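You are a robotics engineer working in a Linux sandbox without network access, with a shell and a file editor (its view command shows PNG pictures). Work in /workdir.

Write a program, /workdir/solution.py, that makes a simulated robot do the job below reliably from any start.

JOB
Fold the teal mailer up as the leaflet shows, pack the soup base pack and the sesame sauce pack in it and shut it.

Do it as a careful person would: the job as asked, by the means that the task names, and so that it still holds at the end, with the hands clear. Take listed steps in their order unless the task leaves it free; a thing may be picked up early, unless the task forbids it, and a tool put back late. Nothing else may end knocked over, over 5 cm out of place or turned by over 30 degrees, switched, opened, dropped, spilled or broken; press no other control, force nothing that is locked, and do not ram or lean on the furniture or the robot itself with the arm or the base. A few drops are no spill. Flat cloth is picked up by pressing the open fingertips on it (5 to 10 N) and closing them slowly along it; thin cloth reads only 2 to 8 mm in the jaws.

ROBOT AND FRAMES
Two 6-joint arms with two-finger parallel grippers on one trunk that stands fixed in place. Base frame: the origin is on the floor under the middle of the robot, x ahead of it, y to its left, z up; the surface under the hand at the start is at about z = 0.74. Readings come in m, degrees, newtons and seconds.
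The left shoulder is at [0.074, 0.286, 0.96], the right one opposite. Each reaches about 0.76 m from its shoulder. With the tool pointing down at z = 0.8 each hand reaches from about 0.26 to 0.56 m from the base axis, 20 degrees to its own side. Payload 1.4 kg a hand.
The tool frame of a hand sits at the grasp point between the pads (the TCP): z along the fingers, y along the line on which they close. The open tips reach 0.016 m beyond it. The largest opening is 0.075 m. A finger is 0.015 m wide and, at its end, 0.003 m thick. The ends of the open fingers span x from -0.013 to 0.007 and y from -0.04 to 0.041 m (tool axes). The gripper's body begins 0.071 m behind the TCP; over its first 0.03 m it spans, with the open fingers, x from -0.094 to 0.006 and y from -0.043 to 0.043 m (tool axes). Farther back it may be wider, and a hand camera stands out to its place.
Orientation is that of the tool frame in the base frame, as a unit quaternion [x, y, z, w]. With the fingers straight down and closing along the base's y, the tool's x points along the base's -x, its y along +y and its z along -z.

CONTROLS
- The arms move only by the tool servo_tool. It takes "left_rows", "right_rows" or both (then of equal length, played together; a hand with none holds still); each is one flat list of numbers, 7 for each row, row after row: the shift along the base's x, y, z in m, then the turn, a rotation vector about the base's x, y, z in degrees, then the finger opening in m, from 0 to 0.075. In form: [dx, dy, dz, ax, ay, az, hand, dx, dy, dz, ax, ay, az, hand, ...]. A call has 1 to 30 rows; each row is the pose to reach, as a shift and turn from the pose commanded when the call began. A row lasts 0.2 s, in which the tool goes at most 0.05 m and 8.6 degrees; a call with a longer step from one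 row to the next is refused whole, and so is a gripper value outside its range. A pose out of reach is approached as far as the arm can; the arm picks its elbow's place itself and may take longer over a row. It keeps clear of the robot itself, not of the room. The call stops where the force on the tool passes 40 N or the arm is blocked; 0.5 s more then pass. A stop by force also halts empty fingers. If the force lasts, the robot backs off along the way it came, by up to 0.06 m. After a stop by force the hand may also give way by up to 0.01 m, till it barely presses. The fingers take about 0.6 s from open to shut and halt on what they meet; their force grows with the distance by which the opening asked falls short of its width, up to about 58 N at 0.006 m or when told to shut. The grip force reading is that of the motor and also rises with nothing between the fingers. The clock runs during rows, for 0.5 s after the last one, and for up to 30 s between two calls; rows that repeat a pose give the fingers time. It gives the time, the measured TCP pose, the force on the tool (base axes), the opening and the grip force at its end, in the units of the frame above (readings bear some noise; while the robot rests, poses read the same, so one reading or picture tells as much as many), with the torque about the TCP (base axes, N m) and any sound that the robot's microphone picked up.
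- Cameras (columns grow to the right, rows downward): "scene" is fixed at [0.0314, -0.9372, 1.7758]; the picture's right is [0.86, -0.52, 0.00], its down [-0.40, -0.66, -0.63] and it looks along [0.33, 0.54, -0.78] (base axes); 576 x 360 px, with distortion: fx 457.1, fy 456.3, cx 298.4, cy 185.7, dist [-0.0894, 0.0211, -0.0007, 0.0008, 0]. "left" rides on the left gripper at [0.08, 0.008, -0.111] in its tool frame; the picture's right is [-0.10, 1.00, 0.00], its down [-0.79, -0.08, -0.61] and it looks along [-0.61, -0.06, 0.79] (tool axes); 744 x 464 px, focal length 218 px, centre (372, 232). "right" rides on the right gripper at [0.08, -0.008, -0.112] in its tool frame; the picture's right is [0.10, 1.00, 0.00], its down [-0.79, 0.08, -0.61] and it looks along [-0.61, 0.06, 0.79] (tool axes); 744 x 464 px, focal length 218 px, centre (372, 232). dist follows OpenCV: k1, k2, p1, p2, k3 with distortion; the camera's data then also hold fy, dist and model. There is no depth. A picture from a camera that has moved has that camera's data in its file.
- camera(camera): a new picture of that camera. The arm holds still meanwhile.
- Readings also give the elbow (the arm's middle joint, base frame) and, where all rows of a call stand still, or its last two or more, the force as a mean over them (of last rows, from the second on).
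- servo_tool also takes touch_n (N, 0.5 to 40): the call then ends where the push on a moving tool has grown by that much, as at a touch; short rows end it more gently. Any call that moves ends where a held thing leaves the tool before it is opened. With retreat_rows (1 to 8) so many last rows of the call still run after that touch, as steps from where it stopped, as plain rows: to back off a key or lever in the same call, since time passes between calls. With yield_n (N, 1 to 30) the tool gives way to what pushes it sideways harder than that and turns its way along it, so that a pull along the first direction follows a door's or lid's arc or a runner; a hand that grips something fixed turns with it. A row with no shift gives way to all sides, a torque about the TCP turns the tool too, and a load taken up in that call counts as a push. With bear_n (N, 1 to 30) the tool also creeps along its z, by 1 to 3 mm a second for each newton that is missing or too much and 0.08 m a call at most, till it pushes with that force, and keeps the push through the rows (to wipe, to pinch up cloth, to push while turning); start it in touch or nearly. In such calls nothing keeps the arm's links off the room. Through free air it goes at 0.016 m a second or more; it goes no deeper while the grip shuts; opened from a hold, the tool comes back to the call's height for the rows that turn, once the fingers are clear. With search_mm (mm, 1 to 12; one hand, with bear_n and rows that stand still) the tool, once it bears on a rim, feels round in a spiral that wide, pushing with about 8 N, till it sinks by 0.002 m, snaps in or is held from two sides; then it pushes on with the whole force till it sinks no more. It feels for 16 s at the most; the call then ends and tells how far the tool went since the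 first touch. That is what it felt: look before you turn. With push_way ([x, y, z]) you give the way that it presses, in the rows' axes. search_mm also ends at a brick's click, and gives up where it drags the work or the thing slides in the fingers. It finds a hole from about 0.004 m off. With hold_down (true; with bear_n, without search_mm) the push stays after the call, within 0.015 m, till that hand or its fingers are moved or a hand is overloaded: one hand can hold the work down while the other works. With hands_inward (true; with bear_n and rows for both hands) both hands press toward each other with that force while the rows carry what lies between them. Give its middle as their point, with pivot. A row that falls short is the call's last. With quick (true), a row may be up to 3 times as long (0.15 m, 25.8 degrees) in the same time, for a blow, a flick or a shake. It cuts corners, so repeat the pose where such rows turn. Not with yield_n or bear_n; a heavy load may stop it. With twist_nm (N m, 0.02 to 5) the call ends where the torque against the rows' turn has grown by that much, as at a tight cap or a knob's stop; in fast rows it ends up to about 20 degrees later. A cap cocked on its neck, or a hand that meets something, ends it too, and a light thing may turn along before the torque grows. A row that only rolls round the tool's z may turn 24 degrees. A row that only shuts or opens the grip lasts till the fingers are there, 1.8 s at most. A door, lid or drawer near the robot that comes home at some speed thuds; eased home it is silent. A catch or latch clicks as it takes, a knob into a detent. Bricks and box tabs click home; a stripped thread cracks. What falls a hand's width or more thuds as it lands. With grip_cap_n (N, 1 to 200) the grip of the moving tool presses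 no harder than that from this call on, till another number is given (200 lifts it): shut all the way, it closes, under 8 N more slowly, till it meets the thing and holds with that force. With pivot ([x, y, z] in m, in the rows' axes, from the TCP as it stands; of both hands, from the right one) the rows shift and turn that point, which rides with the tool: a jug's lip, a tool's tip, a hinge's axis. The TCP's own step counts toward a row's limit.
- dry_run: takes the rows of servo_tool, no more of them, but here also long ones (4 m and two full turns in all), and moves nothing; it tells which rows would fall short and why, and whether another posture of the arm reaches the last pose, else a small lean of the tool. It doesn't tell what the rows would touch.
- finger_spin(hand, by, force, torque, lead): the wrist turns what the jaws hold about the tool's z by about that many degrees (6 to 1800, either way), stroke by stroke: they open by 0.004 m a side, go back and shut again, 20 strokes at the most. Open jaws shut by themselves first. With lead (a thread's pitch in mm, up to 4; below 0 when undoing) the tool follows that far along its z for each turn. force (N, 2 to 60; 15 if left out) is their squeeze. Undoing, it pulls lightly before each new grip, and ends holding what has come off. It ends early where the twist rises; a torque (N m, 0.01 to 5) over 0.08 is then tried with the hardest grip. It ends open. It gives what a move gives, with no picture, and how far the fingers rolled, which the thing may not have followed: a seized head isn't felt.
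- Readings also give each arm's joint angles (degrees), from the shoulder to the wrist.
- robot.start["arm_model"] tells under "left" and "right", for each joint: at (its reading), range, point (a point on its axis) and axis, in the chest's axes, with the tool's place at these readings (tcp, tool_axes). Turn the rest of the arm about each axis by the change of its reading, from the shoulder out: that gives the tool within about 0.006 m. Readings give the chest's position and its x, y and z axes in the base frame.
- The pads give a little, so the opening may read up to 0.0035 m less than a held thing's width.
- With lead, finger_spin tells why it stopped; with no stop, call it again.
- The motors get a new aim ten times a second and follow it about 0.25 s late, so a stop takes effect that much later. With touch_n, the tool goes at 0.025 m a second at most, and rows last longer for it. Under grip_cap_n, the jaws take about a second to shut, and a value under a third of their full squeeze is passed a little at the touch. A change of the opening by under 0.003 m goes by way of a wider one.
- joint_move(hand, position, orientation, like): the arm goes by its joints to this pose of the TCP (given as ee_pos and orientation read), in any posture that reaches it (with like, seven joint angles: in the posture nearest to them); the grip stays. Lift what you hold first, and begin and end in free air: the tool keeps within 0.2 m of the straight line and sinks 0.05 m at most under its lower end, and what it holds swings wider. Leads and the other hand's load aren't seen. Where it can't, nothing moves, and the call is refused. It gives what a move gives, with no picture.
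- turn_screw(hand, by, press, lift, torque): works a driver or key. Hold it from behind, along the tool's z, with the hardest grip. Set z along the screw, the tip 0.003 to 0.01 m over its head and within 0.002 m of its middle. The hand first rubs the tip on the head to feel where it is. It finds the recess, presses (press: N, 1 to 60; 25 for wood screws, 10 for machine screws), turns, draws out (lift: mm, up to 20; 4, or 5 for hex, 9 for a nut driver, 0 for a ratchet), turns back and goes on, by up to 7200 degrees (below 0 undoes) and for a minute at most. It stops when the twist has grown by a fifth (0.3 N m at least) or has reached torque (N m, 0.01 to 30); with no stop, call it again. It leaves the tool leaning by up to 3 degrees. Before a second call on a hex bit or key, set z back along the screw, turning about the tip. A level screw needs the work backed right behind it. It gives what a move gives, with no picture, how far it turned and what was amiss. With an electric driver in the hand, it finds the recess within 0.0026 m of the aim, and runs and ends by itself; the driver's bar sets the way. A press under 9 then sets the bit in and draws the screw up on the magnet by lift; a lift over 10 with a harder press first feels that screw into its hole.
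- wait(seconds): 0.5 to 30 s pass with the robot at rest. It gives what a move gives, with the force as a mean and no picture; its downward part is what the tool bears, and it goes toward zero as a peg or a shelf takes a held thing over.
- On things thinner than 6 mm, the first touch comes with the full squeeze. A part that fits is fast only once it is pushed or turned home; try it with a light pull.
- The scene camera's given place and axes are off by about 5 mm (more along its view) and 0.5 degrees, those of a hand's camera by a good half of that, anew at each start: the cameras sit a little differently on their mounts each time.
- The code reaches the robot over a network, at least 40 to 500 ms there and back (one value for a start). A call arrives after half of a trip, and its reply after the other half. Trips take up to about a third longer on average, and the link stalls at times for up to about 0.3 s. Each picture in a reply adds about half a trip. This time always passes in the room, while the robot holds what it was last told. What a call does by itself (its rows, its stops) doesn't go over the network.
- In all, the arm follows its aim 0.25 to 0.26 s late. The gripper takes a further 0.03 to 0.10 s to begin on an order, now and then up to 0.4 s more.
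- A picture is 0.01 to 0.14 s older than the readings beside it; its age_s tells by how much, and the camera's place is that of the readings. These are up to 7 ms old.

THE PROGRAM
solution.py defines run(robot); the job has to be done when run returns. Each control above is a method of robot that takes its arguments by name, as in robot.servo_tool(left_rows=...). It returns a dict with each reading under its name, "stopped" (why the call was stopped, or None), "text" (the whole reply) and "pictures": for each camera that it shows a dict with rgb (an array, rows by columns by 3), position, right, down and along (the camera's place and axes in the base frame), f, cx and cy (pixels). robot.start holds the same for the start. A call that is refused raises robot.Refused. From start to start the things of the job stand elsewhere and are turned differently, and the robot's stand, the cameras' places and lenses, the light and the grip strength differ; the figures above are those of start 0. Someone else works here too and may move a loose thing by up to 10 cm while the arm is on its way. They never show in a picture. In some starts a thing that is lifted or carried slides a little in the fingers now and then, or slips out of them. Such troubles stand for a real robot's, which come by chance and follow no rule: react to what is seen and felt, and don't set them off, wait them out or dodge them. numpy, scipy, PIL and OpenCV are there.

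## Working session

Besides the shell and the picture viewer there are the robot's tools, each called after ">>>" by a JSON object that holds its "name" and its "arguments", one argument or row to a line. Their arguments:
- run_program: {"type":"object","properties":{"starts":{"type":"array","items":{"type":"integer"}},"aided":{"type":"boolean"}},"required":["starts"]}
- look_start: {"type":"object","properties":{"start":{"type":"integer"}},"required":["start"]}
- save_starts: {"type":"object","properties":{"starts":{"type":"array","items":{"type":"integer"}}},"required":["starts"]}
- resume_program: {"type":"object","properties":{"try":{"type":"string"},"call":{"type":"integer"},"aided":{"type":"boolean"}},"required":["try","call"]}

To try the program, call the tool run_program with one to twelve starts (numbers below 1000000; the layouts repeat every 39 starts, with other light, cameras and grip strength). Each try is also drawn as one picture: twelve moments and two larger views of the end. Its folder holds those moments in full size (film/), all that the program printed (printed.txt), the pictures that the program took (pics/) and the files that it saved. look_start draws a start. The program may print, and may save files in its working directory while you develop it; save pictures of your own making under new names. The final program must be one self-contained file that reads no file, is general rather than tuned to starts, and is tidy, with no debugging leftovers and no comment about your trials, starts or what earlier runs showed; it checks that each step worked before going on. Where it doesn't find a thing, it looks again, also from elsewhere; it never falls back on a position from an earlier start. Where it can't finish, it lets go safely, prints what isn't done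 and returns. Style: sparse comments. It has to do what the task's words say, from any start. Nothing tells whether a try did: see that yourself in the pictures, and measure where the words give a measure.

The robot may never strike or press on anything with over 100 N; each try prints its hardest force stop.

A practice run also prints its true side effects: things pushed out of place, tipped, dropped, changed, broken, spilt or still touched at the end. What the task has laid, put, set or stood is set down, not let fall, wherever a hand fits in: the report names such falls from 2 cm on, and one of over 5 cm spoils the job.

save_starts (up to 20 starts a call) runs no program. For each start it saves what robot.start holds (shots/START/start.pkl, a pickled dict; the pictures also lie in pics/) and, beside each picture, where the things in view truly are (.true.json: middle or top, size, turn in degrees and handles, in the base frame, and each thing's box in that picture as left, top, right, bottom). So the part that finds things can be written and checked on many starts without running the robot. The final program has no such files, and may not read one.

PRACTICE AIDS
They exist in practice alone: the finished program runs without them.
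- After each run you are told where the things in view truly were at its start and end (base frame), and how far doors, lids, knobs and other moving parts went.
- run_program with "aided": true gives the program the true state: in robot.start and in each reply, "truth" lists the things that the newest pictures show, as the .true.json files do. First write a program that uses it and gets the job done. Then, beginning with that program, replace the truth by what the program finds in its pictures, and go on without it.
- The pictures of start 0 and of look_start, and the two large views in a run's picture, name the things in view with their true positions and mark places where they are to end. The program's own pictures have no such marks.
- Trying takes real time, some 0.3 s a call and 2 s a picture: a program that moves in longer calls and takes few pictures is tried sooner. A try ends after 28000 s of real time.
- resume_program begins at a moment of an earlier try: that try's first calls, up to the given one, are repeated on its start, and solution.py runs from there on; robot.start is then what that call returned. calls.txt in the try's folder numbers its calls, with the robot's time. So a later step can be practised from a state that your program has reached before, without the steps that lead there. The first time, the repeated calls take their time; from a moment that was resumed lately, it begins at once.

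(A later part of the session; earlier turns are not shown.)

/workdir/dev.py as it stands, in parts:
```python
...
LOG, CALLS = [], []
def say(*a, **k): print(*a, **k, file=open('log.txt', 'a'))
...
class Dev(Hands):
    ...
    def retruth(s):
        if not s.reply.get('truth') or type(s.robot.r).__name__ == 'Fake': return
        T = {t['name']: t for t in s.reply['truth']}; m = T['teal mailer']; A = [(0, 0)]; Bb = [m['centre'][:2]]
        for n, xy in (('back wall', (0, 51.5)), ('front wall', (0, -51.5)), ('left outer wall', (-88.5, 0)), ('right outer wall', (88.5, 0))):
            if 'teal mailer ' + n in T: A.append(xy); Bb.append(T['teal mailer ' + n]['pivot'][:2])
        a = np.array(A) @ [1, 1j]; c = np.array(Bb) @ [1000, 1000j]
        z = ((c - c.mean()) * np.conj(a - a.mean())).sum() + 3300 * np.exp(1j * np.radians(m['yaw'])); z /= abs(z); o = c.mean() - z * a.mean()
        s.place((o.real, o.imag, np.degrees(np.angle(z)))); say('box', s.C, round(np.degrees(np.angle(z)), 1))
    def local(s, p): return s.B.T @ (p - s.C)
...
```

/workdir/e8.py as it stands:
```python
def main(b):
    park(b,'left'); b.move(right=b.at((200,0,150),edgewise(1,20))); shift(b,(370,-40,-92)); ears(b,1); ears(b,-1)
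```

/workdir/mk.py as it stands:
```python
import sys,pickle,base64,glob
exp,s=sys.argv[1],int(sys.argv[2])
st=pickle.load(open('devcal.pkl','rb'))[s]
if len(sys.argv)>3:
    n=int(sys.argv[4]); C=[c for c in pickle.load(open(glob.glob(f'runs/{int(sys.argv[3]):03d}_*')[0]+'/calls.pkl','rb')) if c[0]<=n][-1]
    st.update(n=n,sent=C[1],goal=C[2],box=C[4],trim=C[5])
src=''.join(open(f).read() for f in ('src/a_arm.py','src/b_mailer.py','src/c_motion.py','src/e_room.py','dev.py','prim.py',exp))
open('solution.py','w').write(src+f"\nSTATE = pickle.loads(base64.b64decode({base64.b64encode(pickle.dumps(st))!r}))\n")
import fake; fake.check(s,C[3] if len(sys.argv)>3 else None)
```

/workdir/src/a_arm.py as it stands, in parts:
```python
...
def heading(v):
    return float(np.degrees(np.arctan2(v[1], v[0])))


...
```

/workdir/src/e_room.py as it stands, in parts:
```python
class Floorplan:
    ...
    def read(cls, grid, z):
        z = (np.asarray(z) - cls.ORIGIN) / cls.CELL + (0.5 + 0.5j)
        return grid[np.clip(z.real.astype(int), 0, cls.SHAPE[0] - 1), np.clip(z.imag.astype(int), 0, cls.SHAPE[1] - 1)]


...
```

```bash
cd /workdir; ./ll -6 -5 -4 -1
```

```text
## 0 call 140 shifted box=[328,-34,741],-103,0 bw=78 fw=79 l=1 lfe=-1 rfe=-1 tf=1
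box [327.9 -34. 0. ] -103.5
~ pin force [0. 0. -18.]
146 by r: tip [132.9 41.1 16.8] miss [10.5 12.1 -0.2] F [6.6 0.3 2.8] o 75 | box=[337,-30,741],-98,0 bw=76 fw=79 lfe=-1 rfe=-1 rlw=10
147 one r: tip [86.7 3.4 19.9] miss [-4.7 1.7 2.9] F [1.5 0.8 -1.7] o 20 | box=[337,-30,741],-97,0 bw=78 fw=79 lfe=-1 rfe=-1
148 off r: tip [124. 16.6 15.9] miss [1.1 2. -1.1] F [-0.2 -2.1 0. ] o 66 | box=[337,-30,741],-97,0 bw=78 fw=79 lfe=-1 rfe=-1
151 by r: tip [123.6 -28.7 15.8] miss [1.2 0.3 -1.2] F [1.5 -0.3 2.8] o 75 | box=[337,-30,741],-97,0 bw=78 fw=79 lfe=-1 rfe=-1
152 one r: tip [102.9 -1.1 12.1] miss [11.5 0.6 -4.9] F [7.4 -2.2 4.6] o 21 | box=[338,-29,741],-97,0 bw=77 fw=93 lfe=-1 rfe=53
153 off r: tip [123.5 -11.2 15.8] miss [0.6 3.5 -1.2] F [-1.3 1.4 -1. ] o 66 | box=[338,-29,741],-97,0 bw=77 fw=83 lfe=-1 rfe=24
## 1 call 155 ones box=[338,-29,741],-97,0 bw=77 fw=83 lfe=-1 rfe=24
157 two (80, 3.5) r: tip [95.4 -7.5 15.9] miss [-0.2 -7.5 -1.1] F [3.1 -2.5 0.1] o 44 | box=[338,-29,741],-97,0 bw=77 fw=91 lfe=-1 rfe=36
158 two (120, 3) r: tip [73.2 -8.8 16.7] miss [-0.8 -8.8 -0.3] F [1.8 -1.7 0.3] o 48 | box=[339,-29,741],-96,0 bw=77 fw=96 lfe=-1 rfe=24
159 two (144, 3) r: tip [59.7 -3.6 19.5] miss [-4.4 -3.6 2.5] F [2.1 -1.1 0.8] o 63 | box=[339,-29,741],-96,0 bw=77 fw=93 lfe=-1 rfe=24
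## 2 call 160 over box=[339,-29,741],-96,0 bw=77 fw=93 lfe=-1 rfe=24
161 held r: tip [59. -2.7 20.1] miss [-5.2 -2.7 3.1] F [1.7 -1.1 0.1] o 63 | box=[339,-29,741],-96,0 bw=77 fw=93 lfe=-1 rfe=24
## 3 call 163 ears box=[341,-29,741],-95,0 bw=76 fw=83 lfe=-1 rfe=24
box [341.1 -29.7 0. ] -94.8
~ pin force [0. 0. -18.]
170 by l: tip [-134.4 45.9 20.8] miss [-12. 16.9 3.8] F [-6.7 -3.8 3.3] o 75 | box=[347,-33,741],-99,0 bw=75 fw=83 lfe=-1 llw=6 rfe=24
171 one l: tip [-85. 0.8 21.3] miss [6.4 -0.8 4.3] F [-2.4 0.4 0.2] o 20 | box=[347,-34,741],-99,0 bw=81 fw=83 lfe=-1 llw=99 rfe=24
172 off l: tip [-121. 16. 17.7] miss [1.9 1.4 0.7] F [-0.3 -0.8 0.3] o 67 | box=[347,-34,741],-99,0 bw=71 fw=83 lfe=-1 llw=57 rfe=24
175 by l: tip [-121.3 -27.5 19.4] miss [1.1 1.5 2.4] F [-1.4 -0.4 0.2] o 73 | box=[347,-34,741],-99,0 bw=71 fw=83 lfe=-1 rfe=24
176 one l: tip [-88.3 6. 21.6] miss [3.1 7.7 4.6] F [-1.2 1.4 0.3] o 20 | box=[347,-34,741],-99,0 bw=71 fw=85 lfe=89 llw=49 rfe=24
177 off l: tip [-121.4 -12.8 16. ] miss [1.5 1.8 -1. ] F [0.6 1.5 -1.5] o 67 | box=[347,-34,741],-99,0 bw=71 fw=83 lfe=43 rfe=24
## 4 call 179 ones box=[347,-34,741],-99,0 bw=71 fw=83 lfe=43 rfe=24
181 two (80, 3.5) l: tip [-86.7 0.7 22.8] miss [8.8 0.7 5.8] F [-3.7 -3.9 2. ] o 44 | box=[347,-34,741],-99,0 bw=71 fw=83 lfe=96 llw=49 rfe=24
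182 two (120, 3) l: tip [-60.9 7.6 27.6] miss [13.1 7.6 10.6] F [-2.2 -0.4 1.3] o 47 | box=[347,-34,741],-99,0 bw=71 fw=75 lfe=133 llw=49 rfe=24
183 two (144, 3) l: tip [-51.6 7.8 28. ] miss [12.5 7.8 11. ] F [-2.4 -1.3 2.7] o 63 | box=[347,-34,741],-99,0 bw=70 fw=73 lfe=147 llw=48 rfe=24
## 5 call 184 over box=[347,-34,741],-99,0 bw=70 fw=73 lfe=147 llw=48 rfe=24
185 held l: tip [-51.4 8.2 27.8] miss [12.7 8.2 10.8] F [-0.8 0.3 0.7] o 63 | box=[347,-34,741],-99,0 bw=70 fw=73 lfe=148 llw=48 rfe=24
## 6 call 187 ears box=[347,-34,741],-99,0 bw=70 fw=73 lfe=88 llw=48 rfe=24
box [347. -33.6 0. ] -99.2
```

```bash
cd /workdir; python3 - <<'E'
s=open('dev.py').read()
s=s.replace("""say('box', s.C, round(np.degrees(np.angle(z)), 1))""","""say('box', s.C[:2], round(np.degrees(np.angle(z)), 1))
        CALLS.append((s.robot.n, dict(s.sent), {k: tuple(v) for k, v in s.goal.items()}, {k: v for k, v in s.reply.items() if k not in ('text', 'pictures')}, (*s.C[:2], heading(s.B[:, 0])), dict(s.trim)))""")
open('dev.py','w').write(s)
E
sed -i "s/    park(b,'left'); b.move/    b.snap('left'); b.retruth(); park(b,'left'); b.move/" e8.py; python3 mk.py e8.py 38 43 131 | tail -1
```

```text
fake ok
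```

>>> {"name": "resume_program", "arguments": {
  "try": "runs/043_start38",
  "call": 131,
  "aided": true
}}

```text
start 38: the program ran to its end; ended at 414 s after 58 calls; force stops 0; side effects: none; picture: runs/045_start38/film.png
truly, at the start (base frame, m): teal mailer middle [0.376, -0.141, 0.741], turned -92.0 degrees; soup base pack middle [0.367, 0.159, 0.748], turned 19.0 degrees; teal mailer inside top [0.38, -0.141, 0.743], turned -92.0 degrees; sesame sauce pack middle [0.517, 0.159, 0.748], turned 48.0 degrees; teal mailer right front ear middle [0.292, -0.245, 0.741], turned to -0.0 degrees (shut 90.0, open 0.0); teal mailer right outer wall middle [0.371, -0.259, 0.741], turned to -0.0 degrees (shut 90.0, open 0.0); teal mailer front wall middle [0.295, -0.137, 0.741], turned to 0.0 degrees (shut 90.0, open 0.0); teal mailer right wall top middle [0.37, -0.291, 0.741], turned to -0.0 degrees (shut 90.0, open 0.0); teal mailer right inner wall middle [0.368, -0.323, 0.741], turned to -0.0 degrees (shut 90.0, open 0.0); teal mailer right back ear middle [0.451, -0.251, 0.741], turned to 0.0 degrees (shut 90.0, open 0.0); teal mailer back wall middle [0.457, -0.144, 0.741], turned to -0.0 degrees (shut 90.0, open 0.0); teal mailer left front ear middle [0.301, -0.03, 0.741], turned to -0.0 degrees (shut 90.0, open 0.0); teal mailer left outer wall middle [0.381, -0.023, 0.741], turned to -0.0 degrees (shut 90.0, open 0.0); teal mailer right lid wing middle [0.532, -0.246, 0.741], turned to 0.0 degrees (shut 90.0, open 0.0); teal mailer left back ear middle [0.46, -0.036, 0.741], turned to 0.0 degrees (shut 90.0, open 0.0); teal mailer lid middle [0.536, -0.147, 0.741], turned to -0.0 degrees (shut 90.0, open 0.0)
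truly, at the end (base frame, m): teal mailer middle [0.382, -0.041, 0.741], turned -92.0 degrees; soup base pack middle [0.299, 0.255, 0.748], turned 0.0 degrees; teal mailer inside top [0.386, -0.041, 0.743], turned -92.0 degrees; sesame sauce pack middle [0.492, 0.253, 0.748], turned -1.0 degrees; teal mailer right front ear middle [0.34, -0.124, 0.775], turned to 89.7 degrees (shut 90.0, open 0.0); teal mailer right lid wing middle [0.459, -0.142, 0.847], turned to 10.4 degrees (shut 90.0, open 0.0); teal mailer lid middle [0.466, -0.044, 0.846], turned to 0.7 degrees (shut 90.0, open 0.0); teal mailer left wall top middle [0.388, 0.11, 0.742], turned to -0.2 degrees (shut 90.0, open 0.0); teal mailer left inner wall middle [0.389, 0.142, 0.742], turned to 0.2 degrees (shut 90.0, open 0.0); teal mailer left front ear middle [0.346, 0.046, 0.775], turned to 89.0 degrees (shut 90.0, open 0.0); teal mailer left outer wall middle [0.387, 0.077, 0.742], turned to 0.0 degrees (shut 90.0, open 0.0); teal mailer left lid wing middle [0.458, 0.051, 0.849], turned to 33.9 degrees (shut 90.0, open 0.0); teal mailer front wall middle [0.322, -0.039, 0.769], turned to 71.4 degrees (shut 90.0, open 0.0); teal mailer back wall middle [0.443, -0.043, 0.77], turned to 72.4 degrees (shut 90.0, open 0.0); teal mailer left back ear middle [0.446, 0.064, 0.768], turned to 0.0 degrees (shut 90.0, open 0.0); teal mailer right back ear middle [0.438, -0.15, 0.768], turned to -0.0 degrees (shut 90.0, open 0.0)
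truly, parts that move: teal mailer right front ear turns from 90 (shut) to 0 (open) degrees: -0 at the start, -1.2 to 150 on the way, 89.7 at the end; teal mailer right outer wall turns from 90 (shut) to 0 (open) degrees: -0 at the start, -0 to 0.1 on the way, 0.1 at the end; teal mailer front wall turns from 90 (shut) to 0 (open) degrees: 0 at the start, 0 to 85.2 on the way, 71.4 at the end; teal mailer right wall top turns from 90 (shut) to 0 (open) degrees: -0 at the start, -0 to -0 on the way, -0 at the end; teal mailer right inner wall turns from 90 (shut) to 0 (open) degrees: -0 at the start, -0 to -0 on the way, 0 at the end; teal mailer right back ear turns from 90 (shut) to 0 (open) degrees: 0 at the start, 0 to 0 on the way, -0 at the end; teal mailer back wall turns from 90 (shut) to 0 (open) degrees: -0 at the start, -0 to 77.6 on the way, 72.4 at the end; teal mailer left front ear turns from 90 (shut) to 0 (open) degrees: -0 at the start, -1.1 to 148.8 on the way, 89 at the end
```

```bash
cd /workdir; ./ll -6 -5 -4 -1
```

```text
## 0 call 132 box=[328,-34,741],-103,0 bw=78 fw=79 l=1 lfe=-1 tf=1
box [328.1 -34. ] -103.5
## 1 call 141 shifted box=[369,-42,741],-93,0 bw=76 fw=82 l=1 lfe=-1 rfe=-1 tf=1
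box [369.2 -41.8] -92.7
~ pin force [0. 0. -18.]
147 by r: tip [136.8 40.8 17.2] miss [14.4 11.8 0.2] F [5.9 -0.5 0.1] o 75 | box=[375,-39,741],-89,0 bw=75 fw=82 lfe=-1 rfe=-1 rlw=8
148 one r: tip [87.3 -0.5 16.8] miss [-4.1 -2.2 -0.2] F [0.2 0.9 -0.6] o 20 | box=[376,-38,741],-88,0 bw=77 fw=82 lfe=-1 rfe=-1 rlw=10
149 off r: tip [123.8 17.3 17.5] miss [1. 2.6 0.5] F [-1.7 1.6 0.6] o 66 | box=[376,-38,741],-88,0 bw=77 fw=80 lfe=-1 rfe=-1 rlw=10
152 by r: tip [123.1 -26.2 17.5] miss [0.6 2.7 0.5] F [0.6 0.1 1.9] o 75 | box=[376,-38,741],-88,0 bw=77 fw=80 lfe=-1 rfe=-1
153 one r: tip [91.7 4.1 17.2] miss [0.3 5.8 0.2] F [1.8 -1.5 -0.3] o 20 | box=[376,-38,741],-88,0 bw=77 fw=85 lfe=-1 rfe=87 rlw=10
154 off r: tip [124.2 -11.5 14.9] miss [1.3 3.1 -2.1] F [-1.1 4.7 -2.4] o 67 | box=[376,-38,741],-88,0 bw=77 fw=83 lfe=-1 rfe=42
## 2 call 156 ones box=[376,-38,741],-88,0 bw=77 fw=83 lfe=-1 rfe=42
158 two (80, 3.5) r: tip [90.9 1.1 19. ] miss [-4.6 1.1 2. ] F [2.3 3.8 -1.2] o 44 | box=[376,-38,741],-88,0 bw=77 fw=83 lfe=-1 rfe=90 rlw=10
159 two (120, 3) r: tip [66.1 7.6 23.4] miss [-7.9 7.6 6.4] F [0.7 0.7 0.5] o 48 | box=[376,-38,741],-88,0 bw=77 fw=76 lfe=-1 rfe=133 rlw=10
160 two (144, 3) r: tip [55.8 8.8 23.6] miss [-8.3 8.8 6.6] F [1.2 0.9 0.4] o 64 | box=[376,-38,741],-88,0 bw=77 fw=72 lfe=-1 rfe=150 rlw=10
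## 3 call 161 over box=[376,-38,741],-88,0 bw=77 fw=72 lfe=-1 rfe=150 rlw=10
162 held r: tip [55.6 7.7 23.2] miss [-8.5 7.7 6.2] F [0.5 0.5 0.2] o 64 | box=[376,-38,741],-88,0 bw=77 fw=72 lfe=-1 rfe=150 rlw=10
## 4 call 164 ears box=[376,-38,741],-88,0 bw=77 fw=72 lfe=-1 rfe=90 rlw=10
box [375.8 -37.9] -87.6
~ pin force [0. 0. -18.]
171 by l: tip [-134.8 43.1 21.9] miss [-12.4 14.1 4.9] F [-7.3 -1.4 4.3] o 75 | box=[382,-41,741],-92,0 bw=75 fw=72 lfe=-1 llw=5 rfe=90
172 one l: tip [-81.7 0.4 22.9] miss [9.7 -1.3 5.9] F [-0.4 -1. 0.4] o 20 | box=[382,-41,741],-92,0 bw=76 fw=72 lfe=-1 llw=38 rfe=90
173 off l: tip [-119.9 14.2 18.1] miss [3. -0.4 1.1] F [0.8 -1.1 -0.3] o 67 | box=[382,-41,741],-92,0 bw=72 fw=72 lfe=-1 llw=34 rfe=90
176 by l: tip [-119.3 -25.7 18.1] miss [3.1 3.3 1.1] F [-0.8 -1.1 0.7] o 75 | box=[382,-41,741],-92,0 bw=72 fw=72 lfe=-1 rfe=90 rlw=10
177 one l: tip [-87.7 4.2 21. ] miss [3.7 5.8 4. ] F [-3.5 -0.5 0.4] o 20 | box=[382,-41,741],-92,0 bw=72 fw=84 lfe=91 llw=34 rfe=90
178 off l: tip [-121.7 -12.4 16.7] miss [1.2 2.3 -0.3] F [0.4 0.6 0.1] o 66 | box=[382,-41,741],-92,0 bw=72 fw=83 lfe=45 rfe=90 rlw=10
## 5 call 180 ones box=[382,-41,741],-92,0 bw=72 fw=83 lfe=45 rfe=90 rlw=10
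182 two (80, 3.5) l: tip [-86.1 3.5 24.3] miss [9.4 3.5 7.3] F [-1.1 4.1 -2.1] o 44 | box=[382,-41,741],-92,0 bw=72 fw=82 lfe=99 llw=34 rfe=90
183 two (120, 3) l: tip [-58.5 9. 28.9] miss [15.5 9. 11.9] F [0.1 -0. 0.9] o 48 | box=[382,-41,741],-92,0 bw=72 fw=73 lfe=133 llw=34 rfe=90
184 two (144, 3) l: tip [-50.3 7.5 28.3] miss [13.8 7.5 11.3] F [-2.2 -1. 1.4] o 64 | box=[382,-41,741],-92,0 bw=72 fw=72 lfe=148 llw=34 rfe=90
## 6 call 185 over box=[382,-41,741],-92,0 bw=72 fw=72 lfe=148 llw=34 rfe=90
186 held l: tip [-49.4 7.5 28.7] miss [14.8 7.5 11.7] F [-0.8 0.6 1. ] o 64 | box=[382,-41,741],-92,0 bw=72 fw=72 l=1 lfe=149 llw=34 rfe=90
## 7 call 188 ears box=[382,-41,741],-92,0 bw=72 fw=71 lfe=89 llw=34 rfe=90
box [382.4 -41.1] -92.2
```

```bash
cd /workdir && ls && cat src/a_arm.py src/b_mailer.py src/c_motion.py
```

```text
cal.pkl
dev.py
devcal.pkl
e4.py
e5.py
e6.py
e7.py
e8.py
fake.py
fits.pkl
flat.py
half.npy
hits.pkl
kin.py
ll
m1.py
m2.py
m3.py
m4.py
mk.py
mkcal.py
old
pics
prim.py
rd.py
runs
shots
show.py
solution.py
src
start0
tools.py
top.py
v
"""Folds a roll-end mailer with two arms, packs two packs in it and shuts it.

Lengths are in mm and angles in degrees. The world frame is the base frame lowered to the table top.
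The box frame sits under the middle of the box's floor: x to its right side, y toward its lid, z up.
"""
from collections import namedtuple

import cv2
import numpy as np
from scipy.spatial.transform import Rotation

TABLE = np.array([0.0, 0.0, 740.0])
SIDE = {"left": 1, "right": -1}
DOWN = np.diag([-1.0, 1.0, -1.0])
WIDE = 75.0
TIP = np.array([1.5, 0.0, 16.0])
NO_FORCE = np.zeros(3)

# A pose of the tool, its opening, and the force that the fingertips are to put on what they touch.
Pose = namedtuple("Pose", "p R opening force", defaults=(0.0, NO_FORCE))


class Failed(Exception):
    """A step could not be done."""


def vec(*values):
    return np.array(values, float)


def unit(v):
    v = np.asarray(v, float)
    return v / (np.linalg.norm(v, axis=-1, keepdims=True) + 1e-12)


def sin(deg):
    return np.sin(np.radians(deg))


def cos(deg):
    return np.cos(np.radians(deg))


def heading(v):
    return float(np.degrees(np.arctan2(v[1], v[0])))


def wrap(deg, period=360.0):
    return (deg + period / 2) % period - period / 2


def rot(axis, deg):
    i, j = {"x": (1, 2), "y": (2, 0), "z": (0, 1)}[axis]
    R = np.eye(3)
    R[i, i] = R[j, j] = cos(deg)
    R[j, i] = sin(deg)
    R[i, j] = -R[j, i]
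    return R


def turn(rotvec):
    return cv2.Rodrigues(np.radians(np.asarray(rotvec, float)))[0]


def rotvec(R):
    return Rotation.from_matrix(R).as_rotvec(degrees=True)


def blend(a, b, t):
    return Pose(a.p + t * (b.p - a.p), turn(t * rotvec(b.R @ a.R.T)) @ a.R,
                a.opening + t * (b.opening - a.opening), a.force + t * (b.force - a.force))


class Arm:
    """Kinematics of one arm, and the errors between its readings and its true pose."""

    LIMITS = vec((-148, 173), (-88, 118), (22, 175), (-88, 88), (2, 178), (-118, 118))
    UPPER, FORE, BEND, DROP = 264.0, np.hypot(245, 60), heading((245, 60)), 74.0
    HAND = vec(44, 0, 166.3)
    STIFFNESS = vec(80, 80, 80, 10, 10, 10)
    MASSES = ((1, 1.47, (0, 0, 130)), (2, 0.98, (-54, 0, 122)), (3, 0.47, (6, 0, -57)),
              (4, 0.4, (0, 0, 0)), (5, 0.6, (-10, 0, -70)))
    SAG = vec(0.04, 0.04, 0.16, 0.35, 0.85, 0.85)
    # Spread of the errors: joint zeros, sag, the arm's seat (shift, tilt), the camera's seat (shift, turn).
    SPREAD = np.r_[2, 2, 2, 4, 2, 3, 0.04, 0.08, 0.2, 0.2, 6, 6, 5, 0.5, 0.7, 2, 2, 2, 0.2, 0.2, 0.2]

    def __init__(self, name):
        self.name, self.side = name, SIDE[name]
        self.seat = vec(60, 300 * self.side, 220)
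        self.errors = np.zeros(len(self.SPREAD))
        self.mount = vec(80, 7.85 * self.side, -111.6), np.eye(3)

    def chain(self, q):
        s = self.side
        links = ((2, -s, 0, self.seat), (1, 1, 0, (20, 0, 0)), (1, 1, 0, (0, 0, self.UPPER)),
                 (1, 1, 180, (-60, 0, 245)), (0, s, 90, (0, 0, -self.DROP)), (2, s, 0, (0, 0, 0)))
        p, R, points, axes, frames = np.zeros(3), np.eye(3), [], [], []
        for angle, (axis, sign, zero, offset) in zip(q, links):
            p = p + R @ offset
            R = R @ rot("xyz"[axis], sign * (angle - zero))
            points.append(p)
            axes.append(sign * R[:, axis])
            frames.append(R)
        R = R @ DOWN
        return p + R @ self.HAND, R, np.array(points), np.array(axes), frames

    def solve(self, p, R):
        """Joint angles at which the tool reads as this pose; the arm is stretched out if it is too far."""
        wrist = p - R @ self.HAND - self.seat
        swing = heading(wrist)
        M = rot("z", -swing) @ R @ DOWN
        pitch, roll = heading((M[2, 2], M[0, 2])), heading((M[1, 1], M[1, 0]))
        lean = -np.degrees(np.arcsin(np.clip(M[1, 2], -1, 1)))
        r = np.hypot(*wrist[:2]) - 20 + self.DROP * sin(pitch)
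        z = wrist[2] + self.DROP * cos(pitch)
        c = np.clip((r * r + z * z - self.UPPER ** 2 - self.FORE ** 2) / (2 * self.UPPER * self.FORE), -1, 1)
        fold = np.degrees(np.arccos(c))
        shoulder = heading((z, r)) - heading((self.UPPER + self.FORE * c, self.FORE * sin(fold)))
        elbow = fold + self.BEND
        return vec(-self.side * swing, shoulder, elbow, 180 + pitch - shoulder - elbow,
                   90 + self.side * lean, self.side * roll)

    def slack(self, q):
        return min((q - self.LIMITS[:, 0]).min(), (self.LIMITS[:, 1] - q).min())

    def torques(self, q, force):
        p, R, points, axes, _ = self.chain(q)
        return np.cross(axes, p + R @ TIP - points) @ force / 1000

    def weight(self, q):
        _, _, points, axes, frames = self.chain(q)
        torques = np.zeros(6)
        for k, mass, centre in self.MASSES:
            arm = (points[k] + frames[k] @ centre - points)[:k + 1]
            torques[:k + 1] -= 0.00981 * mass * (axes[:k + 1, 0] * arm[:, 1] - axes[:k + 1, 1] * arm[:, 0])
        return torques

    def tool(self, q, force=NO_FORCE, errors=None):
        """True pose of the tool at these joint readings."""
        e = self.errors if errors is None else errors
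        load = self.weight(q) - (self.torques(q, force) if force.any() else 0)
        p, R = self.chain(q + e[:6] + (self.SAG + np.r_[0, e[6:10], 0]) * load)[:2]
        tilt = turn((e[13], e[14], 0))
        return self.seat + e[10:13] + tilt @ (p - self.seat), tilt @ R

    def camera(self, q, force=NO_FORCE, errors=None):
        e = self.errors if errors is None else errors
        p, R = self.tool(q, force, e)
        return p + R @ (self.mount[0] + e[15:18]), R @ turn(e[18:21]) @ self.mount[1]

    def joints(self, pose):
        """Joint readings at which the tool truly has this pose."""
        p, R = pose.p, pose.R
        for _ in range(3):
            q = self.solve(p, R)
            (read_p, read_R), (true_p, true_R) = self.chain(q)[:2], self.tool(q, pose.force)
            p, R = pose.p + read_p - true_p, pose.R @ true_R.T @ read_R
        return self.solve(p, R)

    def aim(self, pose):
        """Joint command that brings the soft arm to this pose while it pushes with the pose's force."""
        q = self.joints(pose)
        return q + np.degrees(self.torques(q, pose.force) / self.STIFFNESS)


CARD = 3.0
WALL_Y, LID_Y, TUCK_Y, FRONT_EDGE = 51.5, 110.5, 210.0, -109.7
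EAR_X, WING_X, WING_EDGE = 85.0, 77.0, 126.2
OUTER_X, TOP_X, INNER_X, FLAP_EDGE = 88.5, 147.4, 154.2, 209.7
Panel = namedtuple("Panel", "parent hinge outward outline")


def make_panels():
    """The panels of the flat blank, parents first. A name ends in + on the right side and in - on the left."""
    def both(half):
        return half + [(-x, y) for x, y in half[::-1] if x]

    middle = {
        "floor": (None, (0, 0), (0, 1), both([(OUTER_X, -WALL_Y), (OUTER_X, WALL_Y)])),
        "front": ("floor", (0, -WALL_Y), (0, -1), both([(0, -99), (5.5, -100.2), (9.1, -104.7), (10.4, FRONT_EDGE),
                                                        (EAR_X, FRONT_EDGE), (EAR_X, -WALL_Y)])),
        "back": ("floor", (0, WALL_Y), (0, 1), both([(EAR_X, WALL_Y), (EAR_X, LID_Y)])),
        "lid": ("back", (0, LID_Y), (0, 1), both([(WING_X, LID_Y), (WING_X, TUCK_Y)])),
        "tuck": ("lid", (0, TUCK_Y), (0, 1), both([(72.4, TUCK_Y), (72.4, 240.7), (68.1, 252), (59.9, 259.2),
                                                   (51, 261.5)])),
    }
    ear = [(EAR_X, 54.5), (126.6, 54.8), (131.6, 57), (131.6, 92), (106.7, 106.4), (EAR_X, 107.8)]
    right = {
        "front ear": ("front", (EAR_X, 0), [(x, -y) for x, y in ear[::-1]]),
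        "back ear": ("back", (EAR_X, 0), ear),
        "wing": ("lid", (WING_X, 0), [(WING_X, 112), (88.9, 114.6), (99.3, 120.6), (110.8, 131.7),
                                      (WING_EDGE, 153.1), (WING_EDGE, 185.2), (WING_X, 202.5)]),
        "outer": ("floor", (OUTER_X, 0), [(OUTER_X, -51.7), (TOP_X, -53), (TOP_X, 53), (OUTER_X, 51.7)]),
        "top": ("outer", (TOP_X, 0), [(TOP_X, -49), (INNER_X, -48.7), (INNER_X, 48.7), (TOP_X, 49)]),
        "inner": ("top", (INNER_X, 0), [(INNER_X, -48.7), (FLAP_EDGE, -46), (FLAP_EDGE, 46), (INNER_X, 48.7)]),
    }
    panels = {name: Panel(parent, vec(*hinge, CARD / 2), vec(*outward, 0), vec(*outline))
              for name, (parent, hinge, outward, outline) in middle.items()}
    for s, mark in ((1, "+"), (-1, "-")):
        for name, (parent, hinge, outline) in right.items():
            panels[name + mark] = Panel(parent + mark * (parent in right), vec(s * hinge[0], 0, CARD / 2),
                                        vec(s, 0, 0), vec(*outline[::s]) * (s, 1))
    return panels


PANELS = make_panels()


def folded(angles):
    """For each panel, the rotation and shift that take it from the flat blank to its place in the box frame."""
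    frames = {None: (np.eye(3), np.zeros(3))}
    for name, panel in PANELS.items():
        R, t = frames[panel.parent]
        x, y, _ = panel.outward * angles.get(name, 0.0)
        fold = rot("x", y) if y else rot("y", -x)
        frames[name] = R @ fold, t + R @ (panel.hinge - fold @ panel.hinge)
    return frames


def spot(name, point, angles):
    """Where a point of the flat blank lies once its panel is folded."""
    R, t = folded(angles)[name]
    return R @ point + t


class Hands:
    """Moves both hands through true world poses."""

    def __init__(self, robot):
        self.robot, self.reply, self.sounds = robot, robot.start, []
        self.arms = {name: Arm(name) for name in SIDE}
        self.sent, self.goal, self.trim = {}, {}, {}
        for name in SIDE:
            self.forget(name, min(WIDE, self.opening(name)))

    def read(self, name):
        return (1000 * np.array(self.reply[name + "_ee_pos"]) - TABLE,
                Rotation.from_quat(self.reply[name + "_orientation"]).as_matrix())

    def angles(self, name):
        return np.delete(np.array(self.reply[name + "_joint angles"], float), 2)

    def opening(self, name):
        return 1000 * self.reply[name + "_opening"]

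    def pose(self, name):
        force = self.goal[name].force
        return Pose(*self.arms[name].tool(self.angles(name), force), self.opening(name), force)

    def forget(self, name, opening):
        """Takes the pose that the hand has as the commanded one."""
        self.sent[name] = self.read(name)
        self.goal[name] = Pose(*self.arms[name].tool(self.angles(name)), opening)
        self.trim[name] = np.zeros(3)

    def plan(self, paths, step, spin):
        """Splits the hands' paths, waypoint by waypoint, into an equal number of short steps."""
        plans = {name: [self.goal[name]] for name in paths}
        for k in range(max(map(len, paths.values()))):
            legs = {name: (plans[name][-1], path[min(k, len(path) - 1)]) for name, path in paths.items()}
            count = int(np.ceil(max(max(np.linalg.norm(b.p - a.p) / step, np.linalg.norm(rotvec(b.R @ a.R.T)) / spin,
                                        np.linalg.norm(b.force - a.force) / 2, 1) for a, b in legs.values())))
            for name, (a, b) in legs.items():
                plans[name] += [blend(a, b, (i + 1) / count) for i in range(count)]
        return {name: plan[1:] for name, plan in plans.items()}

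    def move(self, left=None, right=None, step=30.0, spin=7.0, rest=0, **options):
        """Plays a pose or a list of poses for each hand. Returns False if the robot stopped early."""
        paths = {name: [path] if isinstance(path, Pose) else path
                 for name, path in (("left", left), ("right", right)) if path is not None}
        rows = {}
        for name, plan in self.plan(paths, step, spin).items():
            arm, rows[name] = self.arms[name], []
            for pose in plan + plan[-1:] * rest:
                q = arm.aim(pose._replace(p=pose.p + self.trim[name]))
                if arm.slack(q) < 0:
                    raise Failed(f"the {name} hand cannot reach {np.round(pose.p)} {np.round(q)}")
                rows[name].append((*arm.chain(q)[:2], pose))
        while any(rows.values()):
            batch = {name: todo[:30] for name, todo in rows.items()}
            rows = {name: todo[30:] for name, todo in rows.items()}
            if not self.send(batch, options):
                return False
        return True

    def send(self, batch, options):
        flat = {}
        for name, rows in batch.items():
            p0, R0 = self.sent[name]
            flat[name + "_rows"] = [float(x) for p, R, pose in rows for x in
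                                    (*(p - p0) / 1000, *rotvec(R @ R0.T), np.clip(pose.opening, 0, WIDE) / 1000)]
        self.reply = self.robot.servo_tool(**flat, **options)
        stopped = bool(self.reply["stopped"]) or "out of reach" in self.reply["text"]
        for name, rows in batch.items():
            self.sent[name], self.goal[name] = rows[-1][:2], rows[-1][2]
            if stopped:
                self.forget(name, self.goal[name].opening)
        return not stopped

    def miss(self, name):
        pose, goal = self.pose(name), self.goal[name]
        return pose.p + pose.R @ TIP - goal.p - goal.R @ TIP

    def settle(self, *names, within=1.0, tries=3):
        """Works off what the joints' friction leaves of a move through free air."""
        for _ in range(tries):
            off = [name for name in names if np.linalg.norm(self.miss(name)) > within]
            if not off:
                break
            for name in off:
                self.trim[name] = np.clip(self.trim[name] - 0.9 * self.miss(name), -6, 6)
            self.move(**{name: self.goal[name] for name in off})
```

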